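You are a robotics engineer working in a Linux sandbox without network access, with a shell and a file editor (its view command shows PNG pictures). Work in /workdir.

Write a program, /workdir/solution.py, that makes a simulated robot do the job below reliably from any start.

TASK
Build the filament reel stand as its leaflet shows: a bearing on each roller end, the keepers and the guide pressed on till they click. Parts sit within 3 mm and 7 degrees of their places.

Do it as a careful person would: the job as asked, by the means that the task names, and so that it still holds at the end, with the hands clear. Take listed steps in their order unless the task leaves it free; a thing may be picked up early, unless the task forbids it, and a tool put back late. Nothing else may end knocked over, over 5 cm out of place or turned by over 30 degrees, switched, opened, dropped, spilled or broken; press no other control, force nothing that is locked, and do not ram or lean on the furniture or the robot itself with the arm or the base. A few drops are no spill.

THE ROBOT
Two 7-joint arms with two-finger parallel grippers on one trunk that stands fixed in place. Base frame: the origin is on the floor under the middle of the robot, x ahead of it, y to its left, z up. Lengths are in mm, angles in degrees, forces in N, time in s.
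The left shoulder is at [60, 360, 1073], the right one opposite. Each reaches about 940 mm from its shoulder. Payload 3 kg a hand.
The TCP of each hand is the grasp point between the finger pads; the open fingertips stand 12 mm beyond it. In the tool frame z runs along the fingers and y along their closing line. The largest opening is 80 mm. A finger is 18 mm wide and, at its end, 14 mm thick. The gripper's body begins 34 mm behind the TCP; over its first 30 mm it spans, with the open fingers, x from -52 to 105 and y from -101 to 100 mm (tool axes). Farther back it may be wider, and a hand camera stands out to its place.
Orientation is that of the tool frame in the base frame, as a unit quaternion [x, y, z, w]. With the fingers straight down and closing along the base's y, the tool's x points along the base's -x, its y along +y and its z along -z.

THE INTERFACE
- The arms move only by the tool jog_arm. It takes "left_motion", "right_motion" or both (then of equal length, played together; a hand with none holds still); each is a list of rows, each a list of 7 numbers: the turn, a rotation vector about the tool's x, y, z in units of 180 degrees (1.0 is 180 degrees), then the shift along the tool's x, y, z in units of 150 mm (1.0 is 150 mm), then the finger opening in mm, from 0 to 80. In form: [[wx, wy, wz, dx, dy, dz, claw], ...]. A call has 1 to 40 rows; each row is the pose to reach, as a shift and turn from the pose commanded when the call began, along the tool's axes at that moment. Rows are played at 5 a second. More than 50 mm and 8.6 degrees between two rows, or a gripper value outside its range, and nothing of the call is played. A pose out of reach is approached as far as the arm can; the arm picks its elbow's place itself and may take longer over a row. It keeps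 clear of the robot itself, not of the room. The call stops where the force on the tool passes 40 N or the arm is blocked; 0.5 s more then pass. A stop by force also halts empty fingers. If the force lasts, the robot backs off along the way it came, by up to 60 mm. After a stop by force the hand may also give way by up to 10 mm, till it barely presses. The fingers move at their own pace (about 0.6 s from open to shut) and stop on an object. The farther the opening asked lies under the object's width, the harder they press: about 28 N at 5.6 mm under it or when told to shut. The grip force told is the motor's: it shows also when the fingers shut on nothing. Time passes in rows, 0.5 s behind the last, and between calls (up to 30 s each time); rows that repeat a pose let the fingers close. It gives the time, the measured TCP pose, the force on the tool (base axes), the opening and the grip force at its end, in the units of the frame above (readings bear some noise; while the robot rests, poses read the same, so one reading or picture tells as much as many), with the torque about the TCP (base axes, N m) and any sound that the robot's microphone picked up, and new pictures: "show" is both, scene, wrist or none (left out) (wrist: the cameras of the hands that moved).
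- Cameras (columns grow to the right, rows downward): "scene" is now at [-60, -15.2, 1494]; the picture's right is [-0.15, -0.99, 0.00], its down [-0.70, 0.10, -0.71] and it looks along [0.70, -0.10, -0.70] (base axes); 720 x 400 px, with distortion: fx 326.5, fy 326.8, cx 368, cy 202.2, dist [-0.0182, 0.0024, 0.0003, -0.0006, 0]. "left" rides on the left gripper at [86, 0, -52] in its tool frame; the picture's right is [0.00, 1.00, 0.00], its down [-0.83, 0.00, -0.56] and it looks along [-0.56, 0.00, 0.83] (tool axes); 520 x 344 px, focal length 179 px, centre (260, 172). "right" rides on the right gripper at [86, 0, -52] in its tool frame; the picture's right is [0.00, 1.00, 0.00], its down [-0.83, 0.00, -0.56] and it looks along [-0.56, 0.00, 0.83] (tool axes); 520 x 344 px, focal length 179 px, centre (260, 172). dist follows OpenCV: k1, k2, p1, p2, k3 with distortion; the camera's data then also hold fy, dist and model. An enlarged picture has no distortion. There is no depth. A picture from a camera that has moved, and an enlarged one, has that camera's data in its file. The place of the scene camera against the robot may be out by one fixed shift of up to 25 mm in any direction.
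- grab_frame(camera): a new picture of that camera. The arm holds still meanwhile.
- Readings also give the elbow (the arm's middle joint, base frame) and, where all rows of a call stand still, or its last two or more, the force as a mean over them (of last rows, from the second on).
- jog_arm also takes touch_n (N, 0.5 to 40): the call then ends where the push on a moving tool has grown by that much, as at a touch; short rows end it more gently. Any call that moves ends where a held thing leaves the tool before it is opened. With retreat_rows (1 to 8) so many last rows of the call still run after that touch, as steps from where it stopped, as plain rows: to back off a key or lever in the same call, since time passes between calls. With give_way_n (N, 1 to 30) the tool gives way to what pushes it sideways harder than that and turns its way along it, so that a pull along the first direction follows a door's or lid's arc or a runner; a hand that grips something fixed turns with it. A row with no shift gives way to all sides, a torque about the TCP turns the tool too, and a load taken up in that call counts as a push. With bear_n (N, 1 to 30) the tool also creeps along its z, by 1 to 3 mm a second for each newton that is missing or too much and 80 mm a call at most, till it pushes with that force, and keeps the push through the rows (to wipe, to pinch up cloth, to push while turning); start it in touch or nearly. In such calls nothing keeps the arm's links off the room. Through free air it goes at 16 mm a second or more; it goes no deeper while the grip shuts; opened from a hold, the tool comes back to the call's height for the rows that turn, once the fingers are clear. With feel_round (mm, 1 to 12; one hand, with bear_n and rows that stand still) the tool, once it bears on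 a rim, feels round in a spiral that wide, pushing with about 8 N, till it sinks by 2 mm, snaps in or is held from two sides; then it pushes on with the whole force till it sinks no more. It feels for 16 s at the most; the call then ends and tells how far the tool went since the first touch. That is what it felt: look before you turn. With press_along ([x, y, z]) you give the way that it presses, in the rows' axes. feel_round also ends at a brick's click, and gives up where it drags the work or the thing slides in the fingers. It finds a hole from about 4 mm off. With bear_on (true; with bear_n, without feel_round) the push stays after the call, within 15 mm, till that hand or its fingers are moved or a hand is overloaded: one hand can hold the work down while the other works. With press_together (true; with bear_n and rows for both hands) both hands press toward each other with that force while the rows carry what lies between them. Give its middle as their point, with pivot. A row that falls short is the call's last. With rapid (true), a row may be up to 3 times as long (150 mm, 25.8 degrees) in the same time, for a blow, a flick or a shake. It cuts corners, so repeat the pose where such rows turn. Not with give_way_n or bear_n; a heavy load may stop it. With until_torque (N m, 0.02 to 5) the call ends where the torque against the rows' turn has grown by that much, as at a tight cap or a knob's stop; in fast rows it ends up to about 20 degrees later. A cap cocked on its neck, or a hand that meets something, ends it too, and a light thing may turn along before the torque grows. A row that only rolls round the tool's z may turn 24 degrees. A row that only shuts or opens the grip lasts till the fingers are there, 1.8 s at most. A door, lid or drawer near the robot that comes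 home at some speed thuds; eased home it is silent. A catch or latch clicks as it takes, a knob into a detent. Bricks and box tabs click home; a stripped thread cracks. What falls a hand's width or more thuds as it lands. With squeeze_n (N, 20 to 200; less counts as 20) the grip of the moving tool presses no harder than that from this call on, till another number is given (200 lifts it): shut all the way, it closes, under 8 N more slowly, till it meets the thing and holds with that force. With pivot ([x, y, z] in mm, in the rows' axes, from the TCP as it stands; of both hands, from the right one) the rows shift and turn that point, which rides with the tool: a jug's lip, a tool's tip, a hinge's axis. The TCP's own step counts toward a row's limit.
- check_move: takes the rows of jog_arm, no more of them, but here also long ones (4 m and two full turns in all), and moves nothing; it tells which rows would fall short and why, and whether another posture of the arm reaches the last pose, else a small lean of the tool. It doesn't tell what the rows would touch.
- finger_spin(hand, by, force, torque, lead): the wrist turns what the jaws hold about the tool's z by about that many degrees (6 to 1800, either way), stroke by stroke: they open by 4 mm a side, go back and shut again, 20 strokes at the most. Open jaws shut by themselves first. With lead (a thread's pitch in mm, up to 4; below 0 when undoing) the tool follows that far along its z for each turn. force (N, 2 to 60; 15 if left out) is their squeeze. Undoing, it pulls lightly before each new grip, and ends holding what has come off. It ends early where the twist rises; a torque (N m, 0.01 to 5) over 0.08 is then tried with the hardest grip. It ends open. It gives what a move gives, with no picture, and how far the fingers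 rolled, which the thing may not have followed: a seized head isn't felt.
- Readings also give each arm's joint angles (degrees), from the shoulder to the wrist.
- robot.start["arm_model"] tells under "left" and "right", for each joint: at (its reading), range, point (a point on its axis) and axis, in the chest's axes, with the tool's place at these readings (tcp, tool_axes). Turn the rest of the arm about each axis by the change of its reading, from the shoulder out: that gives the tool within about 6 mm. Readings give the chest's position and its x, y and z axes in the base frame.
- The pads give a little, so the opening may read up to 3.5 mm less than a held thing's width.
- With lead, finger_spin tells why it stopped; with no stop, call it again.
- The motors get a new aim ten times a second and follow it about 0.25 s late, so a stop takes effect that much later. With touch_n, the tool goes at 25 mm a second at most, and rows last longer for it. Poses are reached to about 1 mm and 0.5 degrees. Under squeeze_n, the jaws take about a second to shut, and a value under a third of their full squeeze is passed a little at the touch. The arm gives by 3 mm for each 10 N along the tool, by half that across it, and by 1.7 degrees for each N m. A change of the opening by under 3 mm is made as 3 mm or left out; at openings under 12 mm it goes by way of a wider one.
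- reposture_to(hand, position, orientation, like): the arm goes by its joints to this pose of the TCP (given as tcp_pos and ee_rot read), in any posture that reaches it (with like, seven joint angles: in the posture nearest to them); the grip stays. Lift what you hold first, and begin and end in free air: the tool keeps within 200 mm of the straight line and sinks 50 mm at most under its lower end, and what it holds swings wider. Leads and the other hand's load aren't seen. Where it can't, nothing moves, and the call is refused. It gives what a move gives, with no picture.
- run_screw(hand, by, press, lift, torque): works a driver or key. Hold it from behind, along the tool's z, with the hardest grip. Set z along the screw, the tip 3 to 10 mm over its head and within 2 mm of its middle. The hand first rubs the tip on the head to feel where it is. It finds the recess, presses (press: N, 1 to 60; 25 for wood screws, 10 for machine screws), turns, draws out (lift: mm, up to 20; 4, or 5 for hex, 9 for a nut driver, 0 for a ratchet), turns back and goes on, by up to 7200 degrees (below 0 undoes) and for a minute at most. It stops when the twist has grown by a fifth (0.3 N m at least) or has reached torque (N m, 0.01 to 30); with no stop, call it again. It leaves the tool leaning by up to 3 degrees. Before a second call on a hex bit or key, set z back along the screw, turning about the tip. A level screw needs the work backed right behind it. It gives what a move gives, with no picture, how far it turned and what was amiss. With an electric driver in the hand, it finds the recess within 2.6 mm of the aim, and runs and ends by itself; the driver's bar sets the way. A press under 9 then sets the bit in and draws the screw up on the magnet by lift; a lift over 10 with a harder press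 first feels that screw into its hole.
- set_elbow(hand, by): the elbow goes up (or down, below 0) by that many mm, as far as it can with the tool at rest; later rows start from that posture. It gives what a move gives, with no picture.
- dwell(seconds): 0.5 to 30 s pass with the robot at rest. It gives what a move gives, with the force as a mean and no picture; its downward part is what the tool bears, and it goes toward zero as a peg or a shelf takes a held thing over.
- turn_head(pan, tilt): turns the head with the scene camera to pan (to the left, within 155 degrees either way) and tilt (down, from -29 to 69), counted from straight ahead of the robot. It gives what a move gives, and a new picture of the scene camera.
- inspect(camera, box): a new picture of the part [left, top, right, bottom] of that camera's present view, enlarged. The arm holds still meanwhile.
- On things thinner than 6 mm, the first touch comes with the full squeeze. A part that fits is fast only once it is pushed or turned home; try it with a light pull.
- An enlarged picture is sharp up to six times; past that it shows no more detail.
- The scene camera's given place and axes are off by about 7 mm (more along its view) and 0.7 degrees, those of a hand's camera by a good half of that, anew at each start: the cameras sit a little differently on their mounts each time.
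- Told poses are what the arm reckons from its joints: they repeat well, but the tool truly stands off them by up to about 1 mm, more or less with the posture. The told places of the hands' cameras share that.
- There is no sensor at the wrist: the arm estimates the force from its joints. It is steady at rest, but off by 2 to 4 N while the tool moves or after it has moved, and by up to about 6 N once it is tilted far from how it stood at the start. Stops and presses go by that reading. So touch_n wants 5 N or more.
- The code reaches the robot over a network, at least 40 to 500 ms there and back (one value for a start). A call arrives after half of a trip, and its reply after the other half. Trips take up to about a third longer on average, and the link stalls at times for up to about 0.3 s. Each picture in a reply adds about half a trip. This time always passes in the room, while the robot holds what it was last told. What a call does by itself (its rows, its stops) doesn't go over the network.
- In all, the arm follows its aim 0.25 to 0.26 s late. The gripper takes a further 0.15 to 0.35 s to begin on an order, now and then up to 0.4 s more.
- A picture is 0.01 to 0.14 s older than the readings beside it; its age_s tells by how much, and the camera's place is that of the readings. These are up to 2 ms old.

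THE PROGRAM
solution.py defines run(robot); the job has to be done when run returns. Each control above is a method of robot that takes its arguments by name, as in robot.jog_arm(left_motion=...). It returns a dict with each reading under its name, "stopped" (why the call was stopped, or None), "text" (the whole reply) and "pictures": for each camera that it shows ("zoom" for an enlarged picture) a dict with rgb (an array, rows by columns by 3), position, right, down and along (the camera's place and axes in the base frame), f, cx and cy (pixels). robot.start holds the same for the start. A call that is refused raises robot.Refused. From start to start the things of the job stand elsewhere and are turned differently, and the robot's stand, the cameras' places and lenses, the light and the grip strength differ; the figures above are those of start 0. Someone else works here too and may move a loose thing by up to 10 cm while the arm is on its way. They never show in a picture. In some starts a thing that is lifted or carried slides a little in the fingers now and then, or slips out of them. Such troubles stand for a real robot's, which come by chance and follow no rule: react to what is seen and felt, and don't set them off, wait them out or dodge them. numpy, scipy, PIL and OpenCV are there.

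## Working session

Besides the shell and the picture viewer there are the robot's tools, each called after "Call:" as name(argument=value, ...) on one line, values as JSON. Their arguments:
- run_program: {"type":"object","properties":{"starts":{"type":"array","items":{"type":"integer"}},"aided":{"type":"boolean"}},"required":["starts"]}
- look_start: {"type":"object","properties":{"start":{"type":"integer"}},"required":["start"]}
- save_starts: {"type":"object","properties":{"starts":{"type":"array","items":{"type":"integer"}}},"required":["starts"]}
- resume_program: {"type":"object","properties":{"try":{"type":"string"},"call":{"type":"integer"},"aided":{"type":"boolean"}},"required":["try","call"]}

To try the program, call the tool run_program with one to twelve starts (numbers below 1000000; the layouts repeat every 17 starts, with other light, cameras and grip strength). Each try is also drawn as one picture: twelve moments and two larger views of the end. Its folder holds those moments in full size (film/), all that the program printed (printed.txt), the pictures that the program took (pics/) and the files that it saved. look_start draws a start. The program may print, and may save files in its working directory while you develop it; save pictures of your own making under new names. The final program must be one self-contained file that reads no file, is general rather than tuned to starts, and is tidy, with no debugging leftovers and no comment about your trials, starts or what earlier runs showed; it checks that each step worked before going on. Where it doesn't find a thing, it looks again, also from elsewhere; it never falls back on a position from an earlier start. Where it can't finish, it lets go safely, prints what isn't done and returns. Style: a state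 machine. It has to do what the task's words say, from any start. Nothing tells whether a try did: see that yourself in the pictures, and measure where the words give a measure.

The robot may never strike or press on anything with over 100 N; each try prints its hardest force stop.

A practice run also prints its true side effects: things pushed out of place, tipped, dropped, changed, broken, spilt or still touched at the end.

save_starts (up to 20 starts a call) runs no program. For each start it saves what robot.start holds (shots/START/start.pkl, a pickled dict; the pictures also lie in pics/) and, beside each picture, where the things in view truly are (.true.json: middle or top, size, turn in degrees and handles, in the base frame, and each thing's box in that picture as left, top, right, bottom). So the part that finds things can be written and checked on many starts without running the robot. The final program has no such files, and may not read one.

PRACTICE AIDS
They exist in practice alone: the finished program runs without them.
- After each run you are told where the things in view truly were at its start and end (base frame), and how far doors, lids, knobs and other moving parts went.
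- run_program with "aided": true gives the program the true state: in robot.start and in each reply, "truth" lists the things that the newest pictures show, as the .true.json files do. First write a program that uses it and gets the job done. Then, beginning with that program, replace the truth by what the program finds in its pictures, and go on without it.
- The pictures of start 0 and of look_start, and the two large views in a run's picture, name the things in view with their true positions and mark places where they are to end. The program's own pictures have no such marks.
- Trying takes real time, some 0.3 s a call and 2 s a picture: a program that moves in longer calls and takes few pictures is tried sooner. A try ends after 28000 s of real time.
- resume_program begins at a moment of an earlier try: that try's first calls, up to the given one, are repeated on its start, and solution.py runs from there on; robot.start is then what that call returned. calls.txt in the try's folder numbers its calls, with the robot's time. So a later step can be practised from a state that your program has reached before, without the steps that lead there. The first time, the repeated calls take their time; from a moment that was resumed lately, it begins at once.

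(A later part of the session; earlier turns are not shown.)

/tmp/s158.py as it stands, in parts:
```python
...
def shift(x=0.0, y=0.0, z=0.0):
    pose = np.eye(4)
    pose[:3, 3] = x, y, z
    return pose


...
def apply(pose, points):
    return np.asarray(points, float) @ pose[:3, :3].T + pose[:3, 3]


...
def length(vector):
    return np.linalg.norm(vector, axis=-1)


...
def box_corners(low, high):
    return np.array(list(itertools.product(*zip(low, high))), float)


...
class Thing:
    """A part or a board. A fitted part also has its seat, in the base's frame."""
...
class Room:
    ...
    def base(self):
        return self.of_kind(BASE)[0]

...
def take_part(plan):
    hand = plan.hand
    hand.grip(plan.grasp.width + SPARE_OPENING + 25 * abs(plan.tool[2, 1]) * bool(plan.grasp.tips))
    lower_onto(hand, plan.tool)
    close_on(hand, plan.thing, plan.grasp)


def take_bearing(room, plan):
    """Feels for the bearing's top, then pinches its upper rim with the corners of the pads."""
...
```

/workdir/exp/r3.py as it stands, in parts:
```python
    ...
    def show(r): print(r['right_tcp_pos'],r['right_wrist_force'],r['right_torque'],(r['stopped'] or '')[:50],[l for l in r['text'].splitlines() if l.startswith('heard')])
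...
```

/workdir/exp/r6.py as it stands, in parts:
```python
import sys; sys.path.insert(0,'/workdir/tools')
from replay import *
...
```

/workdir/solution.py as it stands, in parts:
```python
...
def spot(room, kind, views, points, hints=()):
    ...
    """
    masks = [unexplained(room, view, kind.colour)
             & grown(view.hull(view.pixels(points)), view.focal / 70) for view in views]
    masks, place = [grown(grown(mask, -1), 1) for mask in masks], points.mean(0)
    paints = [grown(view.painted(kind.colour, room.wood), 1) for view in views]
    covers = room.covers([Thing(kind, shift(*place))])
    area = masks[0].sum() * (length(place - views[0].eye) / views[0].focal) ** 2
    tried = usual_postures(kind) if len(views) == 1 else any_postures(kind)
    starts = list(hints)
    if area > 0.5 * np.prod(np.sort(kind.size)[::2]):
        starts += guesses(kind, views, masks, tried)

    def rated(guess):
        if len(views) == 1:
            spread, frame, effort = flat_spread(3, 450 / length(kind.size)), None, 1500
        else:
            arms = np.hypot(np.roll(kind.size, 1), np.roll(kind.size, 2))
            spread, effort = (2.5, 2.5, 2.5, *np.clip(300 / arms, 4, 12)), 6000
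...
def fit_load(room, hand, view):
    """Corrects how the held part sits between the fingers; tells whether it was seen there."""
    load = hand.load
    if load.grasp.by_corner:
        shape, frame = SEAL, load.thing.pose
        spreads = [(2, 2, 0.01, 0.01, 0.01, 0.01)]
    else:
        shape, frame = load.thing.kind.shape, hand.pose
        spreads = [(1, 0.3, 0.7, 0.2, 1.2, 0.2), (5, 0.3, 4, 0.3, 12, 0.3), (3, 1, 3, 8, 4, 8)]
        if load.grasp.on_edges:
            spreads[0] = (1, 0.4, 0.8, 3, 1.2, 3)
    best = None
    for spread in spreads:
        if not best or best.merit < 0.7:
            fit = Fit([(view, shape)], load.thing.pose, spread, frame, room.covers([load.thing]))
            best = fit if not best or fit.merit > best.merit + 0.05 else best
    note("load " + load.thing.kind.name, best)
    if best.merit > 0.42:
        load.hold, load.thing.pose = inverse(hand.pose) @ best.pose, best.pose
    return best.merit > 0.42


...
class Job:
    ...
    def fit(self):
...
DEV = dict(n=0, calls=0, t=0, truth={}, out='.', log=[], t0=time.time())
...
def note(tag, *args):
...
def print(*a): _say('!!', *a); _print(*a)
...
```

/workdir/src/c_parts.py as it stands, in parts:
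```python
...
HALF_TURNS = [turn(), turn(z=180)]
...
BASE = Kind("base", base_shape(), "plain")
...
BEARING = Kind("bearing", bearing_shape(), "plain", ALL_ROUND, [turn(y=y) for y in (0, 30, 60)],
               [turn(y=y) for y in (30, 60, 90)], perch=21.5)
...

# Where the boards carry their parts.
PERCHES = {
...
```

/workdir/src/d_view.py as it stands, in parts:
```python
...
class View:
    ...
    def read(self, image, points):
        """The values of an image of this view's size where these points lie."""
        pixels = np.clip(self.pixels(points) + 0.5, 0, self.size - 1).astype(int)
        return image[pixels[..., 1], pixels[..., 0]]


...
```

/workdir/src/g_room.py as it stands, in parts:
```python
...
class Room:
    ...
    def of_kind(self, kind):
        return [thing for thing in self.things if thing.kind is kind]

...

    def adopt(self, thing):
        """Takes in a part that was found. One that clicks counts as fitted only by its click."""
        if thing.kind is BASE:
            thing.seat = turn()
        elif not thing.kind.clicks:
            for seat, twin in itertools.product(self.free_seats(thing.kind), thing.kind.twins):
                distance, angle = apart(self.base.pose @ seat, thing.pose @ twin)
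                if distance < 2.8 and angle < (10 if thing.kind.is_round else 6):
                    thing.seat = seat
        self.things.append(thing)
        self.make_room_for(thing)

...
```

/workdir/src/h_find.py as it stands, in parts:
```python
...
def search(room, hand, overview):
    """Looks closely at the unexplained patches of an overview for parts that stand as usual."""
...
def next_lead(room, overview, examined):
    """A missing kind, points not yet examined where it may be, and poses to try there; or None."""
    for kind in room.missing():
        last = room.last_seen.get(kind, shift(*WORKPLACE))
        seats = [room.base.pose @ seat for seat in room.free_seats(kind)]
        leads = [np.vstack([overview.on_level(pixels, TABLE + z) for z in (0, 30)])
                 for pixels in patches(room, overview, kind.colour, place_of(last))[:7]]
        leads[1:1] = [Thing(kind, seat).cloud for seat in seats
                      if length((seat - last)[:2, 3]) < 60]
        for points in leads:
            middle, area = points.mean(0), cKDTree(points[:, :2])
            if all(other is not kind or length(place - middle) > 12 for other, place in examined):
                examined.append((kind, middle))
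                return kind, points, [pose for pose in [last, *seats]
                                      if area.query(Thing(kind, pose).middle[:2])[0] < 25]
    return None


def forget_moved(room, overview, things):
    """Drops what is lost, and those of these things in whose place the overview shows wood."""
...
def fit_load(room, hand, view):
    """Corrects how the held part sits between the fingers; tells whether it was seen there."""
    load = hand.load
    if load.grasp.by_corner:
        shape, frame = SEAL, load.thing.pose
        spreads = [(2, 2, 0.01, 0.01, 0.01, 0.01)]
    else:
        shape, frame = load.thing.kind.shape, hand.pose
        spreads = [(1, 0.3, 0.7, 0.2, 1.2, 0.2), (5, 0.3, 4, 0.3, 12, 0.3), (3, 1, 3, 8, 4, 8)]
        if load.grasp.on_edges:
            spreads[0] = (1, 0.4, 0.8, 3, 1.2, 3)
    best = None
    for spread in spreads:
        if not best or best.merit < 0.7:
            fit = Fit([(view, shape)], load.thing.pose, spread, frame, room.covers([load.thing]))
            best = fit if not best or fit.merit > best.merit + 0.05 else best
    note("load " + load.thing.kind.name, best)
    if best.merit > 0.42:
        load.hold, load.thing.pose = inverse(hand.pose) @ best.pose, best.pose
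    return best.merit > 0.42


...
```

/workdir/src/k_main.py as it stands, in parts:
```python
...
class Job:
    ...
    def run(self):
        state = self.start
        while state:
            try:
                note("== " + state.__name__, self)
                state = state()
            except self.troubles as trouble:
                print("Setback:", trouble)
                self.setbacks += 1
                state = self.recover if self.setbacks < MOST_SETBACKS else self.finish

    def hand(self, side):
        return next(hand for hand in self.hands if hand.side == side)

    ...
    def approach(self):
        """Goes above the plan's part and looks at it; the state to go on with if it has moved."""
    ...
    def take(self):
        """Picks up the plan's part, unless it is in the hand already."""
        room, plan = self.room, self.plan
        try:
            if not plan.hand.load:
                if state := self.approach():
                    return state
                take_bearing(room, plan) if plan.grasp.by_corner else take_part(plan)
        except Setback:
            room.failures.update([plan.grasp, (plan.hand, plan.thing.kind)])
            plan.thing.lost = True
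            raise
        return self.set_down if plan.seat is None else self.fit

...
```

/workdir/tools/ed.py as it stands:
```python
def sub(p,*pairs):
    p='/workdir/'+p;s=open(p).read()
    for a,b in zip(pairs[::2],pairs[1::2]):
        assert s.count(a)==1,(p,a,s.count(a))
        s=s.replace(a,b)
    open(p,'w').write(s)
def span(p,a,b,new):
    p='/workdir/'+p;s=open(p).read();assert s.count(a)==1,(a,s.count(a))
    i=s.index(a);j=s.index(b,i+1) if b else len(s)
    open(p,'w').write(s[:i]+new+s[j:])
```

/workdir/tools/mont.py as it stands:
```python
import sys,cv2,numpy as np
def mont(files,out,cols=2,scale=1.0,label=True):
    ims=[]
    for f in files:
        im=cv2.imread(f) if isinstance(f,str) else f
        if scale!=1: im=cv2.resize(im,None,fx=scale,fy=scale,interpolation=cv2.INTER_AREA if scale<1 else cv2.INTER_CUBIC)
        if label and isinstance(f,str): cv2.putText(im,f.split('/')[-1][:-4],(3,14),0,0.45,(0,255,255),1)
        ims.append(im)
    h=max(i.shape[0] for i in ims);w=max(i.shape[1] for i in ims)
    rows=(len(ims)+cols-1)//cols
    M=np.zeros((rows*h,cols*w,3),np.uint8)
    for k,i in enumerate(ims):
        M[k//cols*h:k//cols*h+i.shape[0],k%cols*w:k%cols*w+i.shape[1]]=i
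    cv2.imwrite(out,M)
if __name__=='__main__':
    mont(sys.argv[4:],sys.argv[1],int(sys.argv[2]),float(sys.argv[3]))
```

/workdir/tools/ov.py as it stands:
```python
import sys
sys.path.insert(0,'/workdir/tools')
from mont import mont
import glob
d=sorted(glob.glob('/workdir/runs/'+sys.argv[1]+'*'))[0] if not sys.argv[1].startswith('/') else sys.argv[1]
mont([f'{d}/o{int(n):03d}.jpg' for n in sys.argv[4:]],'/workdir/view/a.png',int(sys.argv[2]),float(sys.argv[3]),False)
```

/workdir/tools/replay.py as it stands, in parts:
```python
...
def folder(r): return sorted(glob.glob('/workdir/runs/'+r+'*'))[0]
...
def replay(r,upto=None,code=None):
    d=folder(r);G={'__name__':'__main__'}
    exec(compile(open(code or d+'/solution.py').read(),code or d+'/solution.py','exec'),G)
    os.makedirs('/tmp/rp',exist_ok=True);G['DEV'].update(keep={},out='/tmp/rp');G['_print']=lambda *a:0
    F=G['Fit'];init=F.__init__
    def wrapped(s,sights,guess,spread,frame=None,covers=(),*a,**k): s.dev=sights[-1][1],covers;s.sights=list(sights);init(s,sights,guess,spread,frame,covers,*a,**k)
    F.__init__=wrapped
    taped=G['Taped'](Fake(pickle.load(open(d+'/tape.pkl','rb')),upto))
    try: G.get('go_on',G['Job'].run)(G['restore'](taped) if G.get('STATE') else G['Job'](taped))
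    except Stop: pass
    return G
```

```bash
cd /workdir && sed -n '520,545p' runs/050_start161/log.txt | grep -v '~' | sed -E 's/ +/ /g' | cut -c1-140; grep -h "load post" runs/04[2]*/log.txt runs/050*/log.txt runs/038*/log.txt | sed -E 's/ +/ /g' | awk '{print $5,$(NF-5),$(NF-4),$(NF-3),$(NF-2),$(NF-1),$NF}' | tr -d 'd[]' | awk '($7>0.5||$7<-0.5||$5>0.5||$5<-0.5)'; python tools/ov.py 050_start155 2 1.3 296 298 299 306
```

```text
c645 spot post 1.7 0.72 [ 669.36 -195.76 746.26] [-0. -1. 0.02]
c645 == choose t1045
c645 == take post right at[ 681. -198. 757.] lean30 cost6.1 seat[106. 0. 8.] t1045
c647 locate post #330 s0.79 m0.79 at[ 640.7 -191.2 747. ] d[-2.08 -0.12 0.02 0. -0. 0.65]
c651 closed 13.3
c651 == fit t1056
c655 load post #331 s0.73 m0.72 at[570. -24.4 819.2] d[-1. -0.03 -0.55 -0.01 0.08 -0.03]
c655 stand #332 s0.68 m0.68 at[677.3 -24.8 740.2] d[ 0.66 0.12 0.21 0.02 -0.04 0.05]
c657 load post #333 s0.75 m0.75 at[575.8 -24.6 775.3] d[ 0.32 0.02 0.97 -0.13 4.64 0.02]
c657 stand #334 s0.71 m0.71 at[677.2 -24.2 739.9] d[-0.03 0.6 -0.16 0. -0.02 -0.02]
c659 touch 12.46 800.17
c662 touch 12.36 800.07
c665 touch 12.16 799.87
c668 touch 12.36 800.07
c671 touch 12.26 799.97
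c674 touch 12.56 800.27
c677 touch 12.26 799.97
!! Setback: the post does not go home
c678 == recover t1093
s0.73 0.05 0.1 0.02 0.16 0. 
s0.80 -0.05 0.1 0. 0.36 0. 
s0.82 0.01 0.21 0.02 -0.01 -0. 
s0.73 -0.1 1.92 -0.03 -0.96 0. 
s0.79 -1.76 0.18 2.71 -0.43 1.65 -3.28
s0.74 -0.04 -0.49 0.02 -0.4 -0. 
s0.78 -0.67 0.27 -0.16 -0.53 -2.8 -1.04
s0.76 -0.03 -0.13 0.08 -0.25 0.1 
s0.80 -0. 0.08 -0.2 0.28 0. 
s0.76 0. 0.03 -0.01 -0.15 0. 
```

View /workdir/view/a.png

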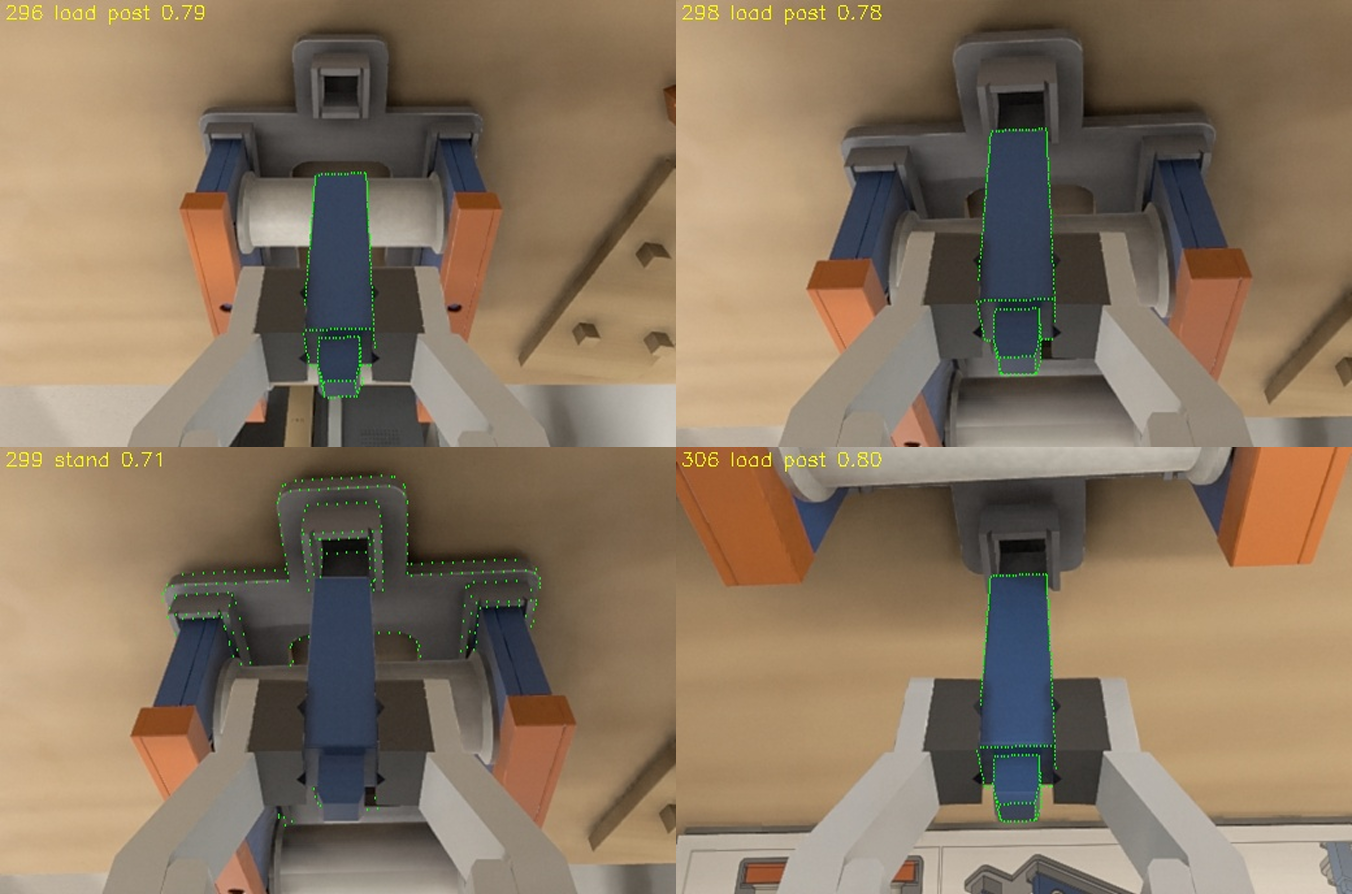

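```bash
cd /workdir && cat > exp/r8.py <<'E'
import sys; sys.path.insert(0,'/workdir/tools')
from replay import *
r=sys.argv[1]
d=folder(r);src=open(d+'/solution.py').read()
src=src.replace('''            best = fit if not best or fit.merit > best.merit + 0.05 else best
''','''            best = fit if not best or fit.merit > best.merit + 0.05 else best
            if not load.grasp.by_corner: note("@@" + load.thing.kind.name + str(spreads.index(spread)), fit)
''')
open(f'/tmp/s{r}.py','w').write(src)
G=replay(r,None,f'/tmp/s{r}.py')
import re
L=[re.sub(' +',' ',l) for l in G['DEV']['log'] if '@@' in l]
for i,l in enumerate(L):
    if l.split()[1][-1]!='0' or (i+1<len(L) and L[i+1].split()[1][-1]!='0'): print(r,re.sub(r'at\[.*?\]','',l))
E
for r in 050_start155 050_start161; do timeout 550 python exp/r8.py $r > /tmp/$r.txt & done; wait; cat /tmp/050_start155.txt /tmp/050_start161.txt; sed -n '/^class Fit/,$p' src/d_view.py
```

```text
050_start155 c33 @@cheek0 #76 s0.70 m0.67  d[-0.21 -0. -1.7 0.05 -0.63 -0.13]
050_start155 c33 @@cheek1 #77 s0.75 m0.74  d[-0.23 0.01 -1.8 0.11 -0.7 -0.17]
050_start155 c55 @@cheek0 #89 s0.68 m0.68  d[-0.03 0.03 0.02 -0.07 0.11 -0.03]
050_start155 c55 @@cheek1 #90 s0.67 m0.67  d[-0.02 0.03 -0.04 -0.14 0.09 -0.04]
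050_start155 c55 @@cheek2 #91 s0.66 m0.66  d[-0.06 0.16 -0.01 -0.87 0. -0.16]
050_start155 c305 @@bearing0 #179 s0.64 m0.62  d[-1.22 -0. 1.33 -0.03 0.33 -0. ]
050_start155 c305 @@bearing1 #180 s0.65 m0.65  d[-1.55 -0.01 1.62 -0.01 -0.73 -0.01]
050_start155 c305 @@bearing2 #181 s0.65 m0.65  d[-1.51 -0.03 1.57 -0.18 0.36 -1.16]
050_start155 c549 @@post0 #288 s0.73 m0.69  d[-1.41 -0.1 1.92 -0.03 -0.96 0. ]
050_start155 c549 @@post1 #289 s0.74 m0.73  d[-1.51 -0.09 2. -0.03 -1.02 0.03]
050_start155 c549 @@post2 #290 s0.64 m0.63  d[-1.61 -0.34 1.61 -0.9 0.51 -0.83]
050_start155 c572 @@post0 #304 s0.63 m0.60  d[-0.98 0.03 0.59 0. 2.61 0. ]
050_start155 c572 @@post1 #305 s0.77 m0.77  d[-1.46 0.02 1.21 0.09 4.05 0.05]
050_start155 c596 @@post0 #319 s0.71 m0.70  d[ 0.37 -0.02 1.18 0.01 0.13 -0. ]
050_start155 c596 @@post1 #320 s0.75 m0.75  d[-2.27 -0.04 3.1 -0.01 2.03 -0.01]
050_start155 c596 @@post2 #321 s0.79 m0.78  d[-1.76 0.18 2.71 -0.43 1.65 -3.28]
050_start161 c36 @@cheek0 #76 s0.67 m0.66  d[ 0.12 0.1 -0.74 0.02 0.32 -0.03]
050_start161 c36 @@cheek1 #77 s0.72 m0.72  d[ 0.26 0.05 -1.82 0.04 -0.29 0.02]
050_start161 c104 @@roller0 #110 s0.70 m0.69  d[ 1.19 -0.02 0.23 0. 0.23 -0.05]
050_start161 c104 @@roller1 #111 s0.70 m0.70  d[ 1.24 -0. 0.25 -0.01 0.3 -0.08]
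050_start161 c104 @@roller2 #112 s0.70 m0.70  d[ 1.24 -0.12 0.23 -2.26 0.28 -0.09]
050_start161 c275 @@bearing0 #178 s0.69 m0.67  d[-1.83 0.01 0.63 -0.01 0.76 0. ]
050_start161 c275 @@bearing1 #179 s0.66 m0.66  d[-2.09 -0.01 0.95 0.02 -1.65 -0. ]
050_start161 c275 @@bearing2 #180 s0.66 m0.66  d[-1.9 -0. 0.69 0.02 -0.61 0.47]
050_start161 c634 @@post0 #337 s0.60 m0.59  d[-1.21 -0.2 0.17 -0.01 0.94 -0. ]
050_start161 c634 @@post1 #338 s0.65 m0.65  d[-1.33 -0.22 0.45 -0.09 3.25 -0.07]
050_start161 c634 @@post2 #339 s0.65 m0.65  d[-1.45 -0.31 0.52 -0.59 3.21 -0.92]
050_start161 c657 @@post0 #356 s0.69 m0.69  d[-0.12 -0. 0.06 -0.08 0.32 0.02]
050_start161 c657 @@post1 #357 s0.75 m0.75  d[ 0.32 0.02 0.97 -0.13 4.64 0.02]
050_start161 c681 @@post0 #360 s0.69 m0.69  d[ 0.12 0.06 -0.36 -0.01 -0.9 -0.03]
050_start161 c681 @@post1 #361 s0.69 m0.68  d[-0.6 0.08 -0.98 -0.03 -9.01 0.01]
050_start161 c681 @@post2 #362 s0.78 m0.78  d[-0.67 0.27 -0.16 -0.53 -2.8 -1.04]
050_start161 c683 @@post0 #365 s0.71 m0.69  d[ 0.27 -0.01 0.3 0.04 2.16 0.09]
050_start161 c683 @@post1 #366 s0.69 m0.68  d[ 1.79 -0.04 -1.36 0.04 0.44 0.2 ]
050_start161 c683 @@post2 #367 s0.66 m0.64  d[-0.56 0.25 -0.89 -0. -8.78 -0.4 ]
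class Fit:
    """Seeks a rigid thing near a guess, in one or more (view, shape) sights.

    The spread gives the guess's doubt as shifts along and turns about the axes of the frame.
    The score is the share of the outline that was found as edges.
    """

    def __init__(self, sights, guess, spread, frame=None, covers=(), effort=12000):
        self.guess, self.spread = guess, np.array(spread, float)
        self.frame = shift(*place_of(guess)) if frame is None else frame
        self.pose, self.score, self.merit, self.stray = guess, 0.0, 0.0, 0.0
        if not self.trace(sights, covers, 70):
            return
        starts, reach = self.search(effort)
        steps = [self.refine(start, np.geomspace(1.5 * reach, 2, 7)) for start in starts]
        step = max(steps, key=lambda step: self.support(step) - self.penalty(step))
        self.pose = self.posed(step)
        if self.trace(sights, covers, 350):
            step = self.refine(step, (3, 2.5, 2, 2, 2))
            self.pose, self.score = self.posed(step), self.support(step)
            self.merit, self.stray = self.score - self.penalty(step), length(step / self.spread)

    def trace(self, sights, covers, count):
        outlines = [Outline(view, shape, self.pose, covers, count) for view, shape in sights]
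        self.outlines = [outline for outline in outlines if outline.pixel_length > 30]
        self.pixel_length = sum(outline.pixel_length for outline in self.outlines)
        return bool(self.outlines)

    def posed(self, steps):
        moves = np.broadcast_to(np.eye(4), steps.shape[:-1] + (4, 4)).copy()
        moves[..., :3, :3] = Rotation.from_rotvec(steps[..., 3:], degrees=True).as_matrix()
        moves[..., :3, 3] = steps[..., :3]
        return self.frame @ moves @ inverse(self.frame) @ self.guess

    def penalty(self, steps):
        return 0.004 * length(steps / self.spread) ** 2

    def matched(self, step):
        pose, frame = self.posed(step), self.frame @ shift(*step[:3])
        gaps, rates = zip(*[outline.matched(pose, frame) for outline in self.outlines])
        weights = np.concatenate([outline.weights for outline in self.outlines])
        return np.concatenate(gaps), np.vstack(rates) * self.spread, weights / weights.sum()

    def search(self, effort):
        """The most promising steps on a grid over the whole spread, and the grid's width."""
        _, rates, weights = self.matched(np.zeros(6))
        _, sways, ways = np.linalg.svd(rates * np.sqrt(weights)[:, None], full_matrices=False)
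        pitch = 1.5
        while np.prod(2 * np.round(2.7 * sways / pitch) + 1) > 2 * effort:
            pitch *= 1.1
        ticks = [np.arange(-n, n + 1) for n in np.round(2.7 * sways / pitch)]
        cells = np.stack(np.meshgrid(*ticks), -1).reshape(-1, 6)
        cells = cells[length(cells * pitch / (sways + 1e-9)) < 3.4]
        steps = cells * pitch / (sways + 1e-9) @ ways * self.spread
        reach, poses = max(3.0, 1.6 * pitch), self.posed(steps)
        costs = np.mean([outline.misfits(poses, reach) for outline in self.outlines], 0)
        costs += self.penalty(steps)
        starts = []
        while len(starts) < 3 + effort // 2000 and costs.min() < np.inf:
            best = costs.argmin()
            starts.append(steps[best])
            costs[length(cells - cells[best]) < 1.8] = np.inf
        return starts, reach

    def refine(self, step, gates):
        for gate in gates:
            gaps, rates, weights = self.matched(step)
            weights = weights * np.maximum(1 - (gaps / gate) ** 2, 0) ** 2 * 250 / gate ** 2
            pull = rates.T @ (weights * gaps) - step / self.spread
            step = step + np.linalg.solve(rates.T * weights @ rates + np.eye(6), pull) * self.spread
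        return step

    def support(self, step):
        gaps, _, weights = self.matched(step)
        return float(np.maximum(1 - (gaps / 2) ** 2, 0) @ weights)
```

```bash
cd /workdir && cat tools/slips.py; grep -l "bearing left" runs/*/printed.txt | while read f; do echo "$(dirname $f | cut -d/ -f2) $(grep -c 'bearing left' $f) $(grep -c 'test drop' $f) $(grep -h 'built\|Not done' $f | cut -c1-50)"; done
```

```text
import pickle,glob,re,sys,numpy as np
from scipy.spatial.transform import Rotation as R
np.set_printoptions(precision=0,suppress=True)
for d in sorted(glob.glob('/workdir/runs/0*')):
    try: log=open(d+'/log.txt').read().splitlines()
    except Exception: continue
    tape=None
    for i,l in enumerate(log):
        m=re.match(r'!! Setback: the (\w+) left the (\w+) hand',l)
        if not m or (sys.argv[1:] and m[1] not in sys.argv): continue
        tape=tape or pickle.load(open(d+'/tape.pkl','rb'));side=m[2]
        c=int(re.match(r'c(\d+)',next(x for x in log[i+1:]+['c%d'%(len(tape)-1)] if x[0]=='c'))[1])
        c0=int(next(re.match(r'c(\d+)',x)[1] for x in log[i::-1] if ' closed ' in x))
        r=tape[c][2];r0=tape[c0][2]
        rot=R.from_quat(r[side+'_ee_rot'])*R.from_quat(r0[side+'_ee_rot']).inv()
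        sp=next((x for x in log[i:] if re.match(r'c\d+ spot '+m[1]+r' 1\.[2-9]',x)),'')
        print(d[14:],m[1],side[0],tape[c][0][:4],f"dt{r['t']-r0['t']:.1f}",np.array(r0[side+'_tcp_pos']),np.array(r[side+'_tcp_pos']),'tilt%.0f'%np.degrees(np.arccos(rot.as_matrix()[2,2])),re.sub(r' +',' ',sp[sp.find('['):]))
025_start35 1 0 The stand is built.
025_start44 2 0 Not done: bearing
025_start48 1 0 Not done: post
032_start11 2 3 Not done, still to be fitted: 1 x bearing, 2 x kee
033_start107 1 0 Not done, still to be fitted: 1 x bearing, 2 x kee
038_start109 1 0 The stand is built.
038_start113 1 0 The stand is built.
038_start114 1 0 The stand is built.
038_start116 1 0 Not done, still to be fitted: 1 x post, 1 x guide
042_start120 1 0 The stand is built.
048_start146 2 0 Not done, still to be fitted: 2 x bearing, 2 x kee
048_start148 1 0 Not done, still to be fitted: 1 x bearing, 2 x kee
049_start146 2 0 Not done, still to be fitted: 2 x keeper, 1 x post
050_start161 1 4 The stand is built.
```

```bash
cd /workdir && timeout 500 python tools/slips.py bearing; python - <<'E'
import pickle,numpy as np,re
np.set_printoptions(precision=0,suppress=True)
for d in ('042_start121','042_start125','042_start128'):
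    tape=pickle.load(open(f'/workdir/runs/{d}/tape.pkl','rb'));log=open(f'/workdir/runs/{d}/log.txt').read().splitlines()
    cs=[int(re.match(r'c(\d+)',l)[1]) for l in log if re.search(r' closed (19|20|21)',l)]
    for c in cs[:2]:
        side=[k for k in tape[c][1] if 'motion' in k][0].split('_')[0];o=[]
        for j in range(c+1,c+9):
            n,k,r=tape[j]
            if n=='inspect': break
            p=np.array(r[side+'_tcp_pos']);q=np.array(tape[j-1][2][side+'_tcp_pos'])
            o.append(f"{n[:3]} {np.linalg.norm(p-q):.0f}mm/{r['t']-tape[j-1][2]['t']:.1f}s z{p[2]:.0f}")
        print(d,'; '.join(o))
E
```

```text
025_start35 bearing l jog_ dt3.0 [572. 115. 777.] [572. 115. 842.] tilt0 
025_start44 bearing l jog_ dt3.5 [653. 184. 778.] [653. 183. 877.] tilt0 
025_start44 bearing l jog_ dt2.8 [599. 179. 778.] [598. 179. 842.] tilt0 
025_start48 bearing r repo dt5.7 [614. 133. 777.] [714.  32. 863.] tilt13 
032_start11 bearing r jog_ dt4.0 [ 670. -221.  755.] [ 668. -221.  800.] tilt0 [ 671.14 -220.52 744.6 ] [-0.01 0.01 1. ]
032_start11 bearing r jog_ dt1.4 [ 669. -221.  755.] [ 669. -221.  835.] tilt0 [ 666.78 -220.23 743.45] [-0.02 0.01 1. ]
033_start107 bearing r repo dt6.4 [710. -13. 777.] [ 676. -182.  879.] tilt47 
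038_start109 bearing r repo dt5.0 [582. 128. 777.] [598. 108. 881.] tilt20 [608.95 112.04 753.5 ] [-0.01 0.02 1. ]
038_start113 bearing l repo dt5.9 [648. 193. 777.] [629. 162. 824.] tilt24 [595.61 157.73 743.74] [-0.01 0.01 1. ]
038_start114 bearing r jog_ dt3.1 [660. 102. 777.] [660. 102. 861.] tilt0 [662.1 106.52 762.16] [-0.02 -0. 1. ]
038_start116 bearing l jog_ dt3.1 [667. 127. 778.] [667. 127. 877.] tilt0 [670.44 131.18 761.87] [-0.03 0. 1. ]
042_start120 bearing l repo dt4.5 [572. 115. 777.] [577.  73. 820.] tilt41 [604.61 37.68 742.96] [-0.03 0. 1. ]
049_start146 bearing l repo dt8.4 [654. 184. 777.] [677. -18. 842.] tilt89 [559.7 43.58 743.89] [-0.01 0. 1. ]
049_start146 bearing r repo dt5.9 [555.  46. 760.] [575. -68. 854.] tilt24 [578.59 -79.77 746.98] [-0.42 0.12 0.9 ]
050_start161 bearing r repo dt4.7 [605.  10. 759.] [632. -37. 868.] tilt6 [601.92 -13.51 743.05] [-0. 0.01 1. ]
042_start121 jog 12mm/1.4s z788; jog 94mm/1.7s z882; rep 118mm/2.1s z846; rep 107mm/2.5s z871; jog 34mm/1.0s z836
042_start121 jog 12mm/1.4s z789; jog 93mm/1.7s z881; rep 194mm/3.5s z872; jog 35mm/1.0s z837
042_start125 jog 12mm/1.5s z788; jog 89mm/1.8s z877; rep 83mm/2.3s z878; rep 84mm/2.3s z877; rep 86mm/2.2s z877; jog 34mm/1.2s z843
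042_start125 jog 11mm/1.5s z788; jog 60mm/1.3s z848; rep 67mm/2.7s z834; rep 74mm/2.8s z836
042_start128 jog 12mm/1.7s z787; jog 60mm/1.5s z847; rep 78mm/2.8s z823; rep 68mm/3.1s z837
042_start128 jog 12mm/1.7s z789; jog 88mm/2.0s z877; rep 85mm/2.4s z878; rep 88mm/2.4s z878; rep 90mm/2.4s z878; jog 36mm/1.3s z843
```

```bash
cd /workdir && python - <<'E'
import sys; sys.path.insert(0,'tools')
from ed import *
sub('src/h_find.py','''    for spread in spreads:
        if not best or best.merit < 0.7:''','''    for spread, gain in zip(spreads, (0, 0.04, 0.09)):
        if not best or best.merit < 0.7:''','fit.merit > best.merit + 0.05','fit.merit > best.merit + gain',
'''        for points in leads:
''','''        leads += [apply(part.pose, nook) for part in room.of_kind(BASE) for nook in NOOKS
                  if max(kind.size) < 30]
        for points in leads:
''')
sub('src/c_parts.py','''# Where the boards carry their parts.''','''# The ends of the base's window, where the rollers may hide a small part.
NOOKS = [apply(side, box_corners((38, -24, 0), (62, 24, 20))) for side in HALF_TURNS]

# Where the boards carry their parts.''')
sub('src/k_main.py','''                self.setbacks += 1
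''','''                self.setbacks += 1
                if state in (self.take, self.drag):
                    self.room.blame(self.plan)
''')
span('src/k_main.py','''        try:
            if not plan.hand.load:''','''        return self.set_down if plan.seat''','''        if not plan.hand.load:
            if state := self.approach():
                return state
            take_bearing(room, plan) if plan.grasp.by_corner else take_part(plan)
''')
sub('src/g_room.py','''    def adopt(self, thing):''','''    def blame(self, plan):
        """Counts a failed grip against its grasp and hand, and doubts where a loose part lies."""
        self.failures.update([plan.grasp, (plan.hand, plan.thing.kind)])
        plan.thing.lost = plan.thing.seat is None

    def adopt(self, thing):''')
E
grep -n "def box_corners" -A3 src/*.py; python tools/res.py 050_start160 366
```

```text
src/b_shape.py:53:def box_corners(low, high):
src/b_shape.py-54-    return np.array(list(itertools.product(*zip(low, high))), float)
src/b_shape.py-55-
src/b_shape.py-56-
['c366', '==', 'recover', 't564']
```

Call:
resume_program(try="050_start160", call=366)

```text
start 160: the program ran to its end; ended at 865 s after 193 calls; force stops 0; side effects: none; picture: runs/052_start160/film.png
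truly, at the start (base frame, mm): reel stand base middle [677.0, -79.0, 751.0], turned -50.0 degrees; side cheek middle [859.0, -158.0, 764.0], turned -79.0 degrees; side cheek middle [725.0, -272.0, 764.0], turned -5.0 degrees; reel roller middle [755.0, 178.0, 770.0], turned -97.0 degrees; black-sealed bearing middle [588.0, 195.0, 761.0], turned -97.0 degrees; black-sealed bearing middle [581.0, 131.0, 761.0], turned -97.0 degrees; reel roller middle [746.0, 108.0, 770.0], turned -97.0 degrees; black-sealed bearing middle [643.0, 188.0, 761.0], turned -97.0 degrees; black-sealed bearing middle [635.0, 125.0, 761.0], turned -97.0 degrees; guide post middle [874.0, -391.0, 767.0], turned -108.0 degrees; bearing keeper middle [677.0, -326.0, 761.0], turned -5.0 degrees; bearing keeper middle [673.0, -374.0, 761.0], turned -5.0 degrees; filament guide middle [783.0, -492.0, 754.0], turned 72.0 degrees; keeper board middle [675.0, -352.0, 750.0], turned -95.0 degrees; roller parts board middle [689.0, 150.0, 752.0], turned -97.0 degrees; sun gear middle [827.0, 408.0, 780.0], turned -90.0 degrees
truly, at the end (base frame, mm): reel stand base middle [681.0, -77.0, 751.0], turned -179.0 degrees; side cheek middle [699.0, -125.0, 771.0], turned -179.0 degrees; side cheek middle [697.0, -28.0, 772.0], turned 1.0 degrees; reel roller middle [643.0, -77.0, 774.0], turned -179.0 degrees; black-sealed bearing middle [620.0, -77.0, 751.0], turned -112.0 degrees; black-sealed bearing middle [754.0, -126.0, 773.0], turned -179.0 degrees; reel roller middle [753.0, -74.0, 774.0], turned -179.0 degrees; black-sealed bearing middle [752.0, -24.0, 773.0], turned -177.0 degrees; black-sealed bearing middle [642.0, -27.0, 773.0], turned 3.0 degrees; guide post middle [874.0, -391.0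, 767.0], turned -108.0 degrees; bearing keeper middle [677.0, -326.0, 761.0], turned -5.0 degrees; bearing keeper middle [673.0, -374.0, 761.0], turned -5.0 degrees; filament guide middle [783.0, -492.0, 754.0], turned 72.0 degrees
Setback: no bearing is found that can be fitted
Setback: no bearing is found that can be fitted
Not done, still to be fitted: 1 x bearing, 2 x keeper, 1 x post, 1 x guide
real 1401s cpu 35s
```

```bash
cd /workdir; head -60 runs/052_start160/log.txt | sed -E 's/ +/ /g' | cut -c1-130; grep -c '~spot' runs/052_start160/log.txt; grep '~spot' runs/052_start160/log.txt | grep 'at\[ *6[0-3]' | sed -E 's/ +/ /g' | grep ' -[6-9][0-9]\.' | cut -c1-130 | head -20
```

```text
c0 == recover t0
c4 == survey t568
c8 stand #1 s0.68 m0.68 at[696.4 -76.4 740. ] d[-0.61 -0.02 0.04 -0.01 0. 0.43]
c14 ~spot bearing #2 s0.35 m0.34 at[578.2 131.9 749.4] d[ -0.31 0.14 0.93 -1.9 -12.27 0.23] 0.46 0.87
c14 ~spot bearing #3 s0.29 m0.27 at[577.5 129.7 749.6] d[ 1.33 1.22 0.84 -8.92 -20.61 1.22] 0.45 0.87
c14 ~spot bearing #4 s0.34 m0.33 at[578. 131.5 748.6] d[ -0.66 1.85 -0.19 -4.7 -14.58 1.2 ] 0.49 0.87
c14 ~spot bearing #5 s0.33 m0.31 at[578.6 127.4 750.1] d[ 0.85 -1.31 1.41 -13.6 -13.48 1.07] 0.51 0.88
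c14 ~spot bearing #6 s0.30 m0.28 at[574.7 130.2 753.6] d[ 0.17 -0.41 5.12 1.73 3.04 -0.16] 0.37 0.52
c14 ~spot bearing #7 s0.27 m0.25 at[579.1 134.2 764.5] d[-1.16 0.43 4.66 0.87 1.45 4.64] 0.46 0.58
c14 ~spot bearing #8 s0.26 m0.25 at[582.7 135.5 760.9] d[ 0.6 -1.74 0.65 -10.11 -17.82 1.34] 0.58 0.84
c14 ~spot bearing #9 s0.30 m0.28 at[577.4 131.4 750.9] d[ 1.22 0.35 1.63 -4.74 -25.01 -0.75] 0.44 0.88
c14 ~spot bearing #10 s0.32 m0.31 at[577.3 130. 749.9] d[ 0.44 2.5 1.48 10.19 -14.48 0.71] 0.44 0.84
c14 spot bearing 1.02 0.33 [578.63 127.4 750.05] [-0.97 -0.01 0.23]
c20 ~spot bearing #11 s0.35 m0.31 at[637.4 120.6 748.8] d[ 2.08 -1.43 -3.26 23.9 -24.41 3.43] 0.47 0.33
c20 ~spot bearing #12 s0.22 m0.22 at[638.8 125.6 749.8] d[ 1.1 -0.78 -0.3 3.26 5.51 -1.35] 0.61 0.83
c20 ~spot bearing #13 s0.37 m0.35 at[633.9 122.9 751.8] d[ -0.87 0.06 -2.13 2.78 -24.41 5.34] 0.58 0.37
c20 ~spot bearing #14 s0.30 m0.30 at[639.3 124.7 750.8] d[ 0.25 -0.2 -0.16 0.07 -9.1 -1.44] 0.55 0.69
c20 ~spot bearing #15 s0.34 m0.29 at[633.4 119.5 757.5] d[ 3.44 -0.37 -2.19 23.94 -25.21 1.97] 0.53 0.38
c20 ~spot bearing #16 s0.23 m0.21 at[633.9 121.4 760.9] d[ 0.1 1.35 -0.41 8.7 -16.26 -1.35] 0.59 0.83
c20 ~spot bearing #17 s0.26 m0.24 at[639.5 123.8 748.2] d[ 1.28 -1.14 -3.65 -11.94 -2.46 0.33] 0.56 0.51
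c20 ~spot bearing #18 s0.30 m0.25 at[639.8 126.7 752.1] d[-1.21 0.36 5.48 -4.99 32.14 0.2 ] 0.42 0.79
c20 ~spot bearing #19 s0.25 m0.25 at[638.8 126.8 749.6] d[ 0.12 0.14 1.14 -4.05 4.27 1.74] 0.59 0.89
c20 spot bearing 0.99 0.25 [638.75 126.76 749.57] [-0.99 0.01 -0.17]
c24 ~spot bearing #20 s0.29 m0.28 at[591. 195.3 749.9] d[ 1. -2.79 0.17 7.55 7.65 -0.83] 0.61 0.89
c24 ~spot bearing #21 s0.18 m0.17 at[589.6 195.6 752.5] d[ -1.6 1.4 -0.47 5.32 -15.09 2.02] 0.68 0.72
c24 ~spot bearing #22 s0.27 m0.26 at[592.1 196.2 752.3] d[-1.35 -1.58 2.7 -1.6 17.28 -0.16] 0.49 0.9
c24 ~spot bearing #23 s0.24 m0.23 at[585.7 189.7 760.4] d[ -0.48 -1.17 -2.22 -6.22 -12.41 -0.73] 0.61 0.61
c24 ~spot bearing #24 s0.28 m0.28 at[588.7 196.1 748.7] d[ -1.09 -1.56 -0.23 0.62 -13.05 0.17] 0.45 0.88
c24 ~spot bearing #25 s0.32 m0.29 at[591.5 199.2 748.2] d[ 2.66 -1.96 1.15 -27.42 -1.62 -4.22] 0.57 0.7
c24 ~spot bearing #26 s0.24 m0.22 at[591.2 192. 751.9] d[ -1.73 -3.16 -1.57 2.75 -15.53 -0.74] 0.53 0.65
c24 ~spot bearing #27 s0.29 m0.28 at[588.1 191. 758.1] d[ 2.77 -1.01 0.01 13.25 -11.04 1.81] 0.61 0.7
c24 ~spot bearing #28 s0.28 m0.28 at[591.1 195.3 749.5] d[ 0.35 -0.11 0.14 0.54 0.28 0.63] 0.61 0.89
c24 spot bearing 1.04 0.29 [591. 195.29 749.9 ] [-0.99 -0.02 -0.13]
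c31 ~spot bearing #29 s0.30 m0.29 at[648.8 187.7 748.5] d[ 1.77 -2.53 -2.18 0.63 -10.99 -1.64] 0.59 0.69
c31 ~spot bearing #30 s0.26 m0.25 at[646.1 189.7 749.8] d[ 1.13 0.74 0.13 11.29 -3.49 -3.36] 0.69 0.83
c31 ~spot bearing #31 s0.32 m0.28 at[646.5 184.2 750.7] d[ 0.23 -2.2 -3.37 20.53 -23.86 -1.15] 0.52 0.41
c31 ~spot bearing #32 s0.24 m0.23 at[648. 192.2 753.2] d[-0.28 -0.09 3.67 11.62 4.1 1.81] 0.47 0.55
c31 ~spot bearing #33 s0.25 m0.24 at[646.2 188.5 751.4] d[ 0.15 1.47 0.78 5.5 -11.86 -0.07] 0.64 0.8
c31 ~spot bearing #34 s0.18 m0.18 at[644.7 192.4 750.2] d[ 0.74 1.59 2.98 4.42 1.75 -0.71] 0.52 0.76
c31 ~spot bearing #35 s0.31 m0.29 at[643.8 185.7 750.5] d[ 0.39 -0.99 -2.37 15.3 -19.57 1.3 ] 0.6 0.48
c31 ~spot bearing #36 s0.22 m0.21 at[647.4 192.5 748. ] d[ 2.91 -1.83 0.07 -9.81 0.06 0.02] 0.66 0.74
c31 ~spot bearing #37 s0.24 m0.23 at[646. 187.8 748.7] d[ 0.98 -0.27 -1.95 13.71 -1.64 -1.01] 0.69 0.68
c31 spot bearing 1.02 0.26 [646.09 189.68 749.77] [-1. -0.05 0.07]
c37 spot bearing 0 0
c42 spot bearing 0 0
c48 spot bearing 0 0
c53 stand #38 s0.73 m0.73 at[698.2 -76.1 740. ] d[ 1.81 0.31 -0.01 -0.04 0.01 0.02]
c58 stand #39 s0.76 m0.75 at[695.9 -75.3 740.1] d[-2.28 0.82 0.11 0.05 0. -0.05]
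c61 stand #40 s0.69 m0.69 at[695.3 -76. 740.1] d[-0.68 -0.72 0.1 0.01 -0.02 0.02]
c66 stand #41 s0.80 m0.80 at[697. -74.5 739.7] d[ 1.73 1.51 -0.32 -0.04 0.05 -0. ]
c72 spot bearing 0 0
c72 == choose t680
!! Setback: no bearing is found that can be fitted
c72 == recover t680
c74 == survey t682
c78 stand #42 s0.69 m0.69 at[696.4 -76.5 740. ] d[-0.61 -2.08 -0.01 -0. 0.01 0.14]
c82 ~spot bearing #43 s0.26 m0.24 at[636.8 123.6 750.5] d[ -0.23 0.53 -1.64 -2.19 -21.92 0.07] 0.53 0.76
c82 ~spot bearing #44 s0.23 m0.21 at[637.3 127.7 752.9] d[ -1.97 0.37 2.22 3.76 -20.65 -0.58] 0.54 0.8
c82 ~spot bearing #45 s0.24 m0.23 at[638.4 126. 752. ] d[-1.07 -0.28 -0.12 6.25 -8.15 2.28] 0.64 0.79
c82 ~spot bearing #46 s0.24 m0.23 at[638.9 125.7 750.6] d[ 1.02 -0.58 0.69 -7.69 -15.89 1.38] 0.47 0.78
108
```

```bash
cd /workdir && cat > exp/r9.py <<'E'
import sys; sys.path.insert(0,'/workdir/tools')
from replay import *
r=sys.argv[1];d=folder(r);src=open(d+'/solution.py').read()
src=src.replace('''    starts = list(hints)
''','''    starts = list(hints); DEV.setdefault('f',[]).append((DEV['calls'],views,masks,points,area))
''')
open('/tmp/s9.py','w').write(src)
G=replay(r,int(sys.argv[2]),'/tmp/s9.py'); G.pop('print'); globals().update(G)
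rows=[]
for c,views,masks,points,area in DEV['f'][-int(sys.argv[3]):]:
    print(c,points.mean(0).round(),area);ims=[]
    for v,m in zip(views,masks):
        im=cv2.cvtColor(v.rgb,cv2.COLOR_RGB2BGR).copy();cs,_=cv2.findContours(m.astype(np.uint8),1,1);cv2.drawContours(im,cs,-1,(0,0,255),1);ims.append(im)
    rows.append(np.hstack(ims))
cv2.imwrite('/workdir/view/a.png',np.vstack(rows))
E
timeout 500 python exp/r9.py 052_start160 49 3
```

```text
37 [ 936. -317.  755.] 34.104428322031815
42 [646. -78. 750.] 0.0
48 [746. -75. 750.] 0.0
```

View /workdir/view/a.png

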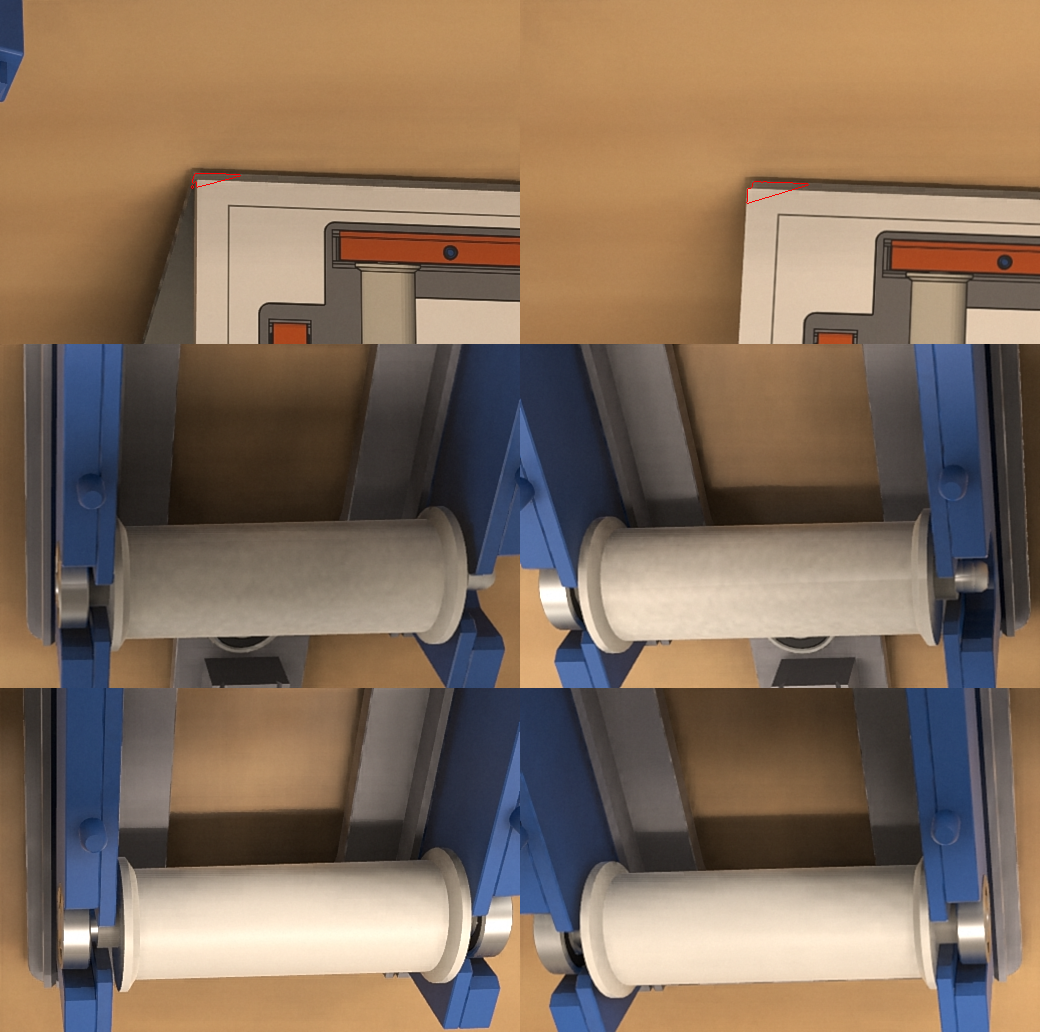

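```bash
cd /workdir && python - <<'E'
import sys; sys.path.insert(0,'tools')
from ed import *
span('src/c_parts.py',"# The ends of the base's window","# Where the boards carry",'''# Where a fallen bearing may lie on the ends of the base, against which its colour does not show.
LEDGES = [[side @ shift(x, y, 11.3) for x in (67, 75, 83) for y in range(-25, 26, 10)]
          for side in HALF_TURNS]

''')
span('src/h_find.py',"        leads += [apply(part.pose, nook)","    return None\n\n\ndef forget_moved",'''        ledges = room.base.pose @ LEDGES if kind is BEARING and room.stand else []
        leads += [np.vstack([Thing(kind, pose).corners for pose in ledge]) for ledge in ledges]
        for points in leads:
            middle, area = points.mean(0), cKDTree(points[:, :2])
            if all(other is not kind or length(place - middle) > 12 for other, place in examined):
                examined.append((kind, middle))
                return kind, points, [pose for pose in itertools.chain([last], seats, *ledges)
                                      if area.query(Thing(kind, pose).middle[:2])[0] < 25]
''')
E
sed -n '/^def next_lead/,/^def forget_moved/p' src/h_find.py; cat > /tmp/stop.py <<'E'

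MOST_DEAD_ENDS = 1
E
python tools/res.py 050_start160 366 /tmp/stop.py
```

```text
def next_lead(room, overview, examined):
    """A missing kind, points not yet examined where it may be, and poses to try there; or None."""
    for kind in room.missing():
        last = room.last_seen.get(kind, shift(*WORKPLACE))
        seats = [room.base.pose @ seat for seat in room.free_seats(kind)]
        leads = [np.vstack([overview.on_level(pixels, TABLE + z) for z in (0, 30)])
                 for pixels in patches(room, overview, kind.colour, place_of(last))[:7]]
        leads[1:1] = [Thing(kind, seat).cloud for seat in seats
                      if length((seat - last)[:2, 3]) < 60]
        ledges = room.base.pose @ LEDGES if kind is BEARING and room.stand else []
        leads += [np.vstack([Thing(kind, pose).corners for pose in ledge]) for ledge in ledges]
        for points in leads:
            middle, area = points.mean(0), cKDTree(points[:, :2])
            if all(other is not kind or length(place - middle) > 12 for other, place in examined):
                examined.append((kind, middle))
                return kind, points, [pose for pose in itertools.chain([last], seats, *ledges)
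                                      if area.query(Thing(kind, pose).middle[:2])[0] < 25]
    return None


def forget_moved(room, overview, things):
['c366', '==', 'recover', 't564']
```

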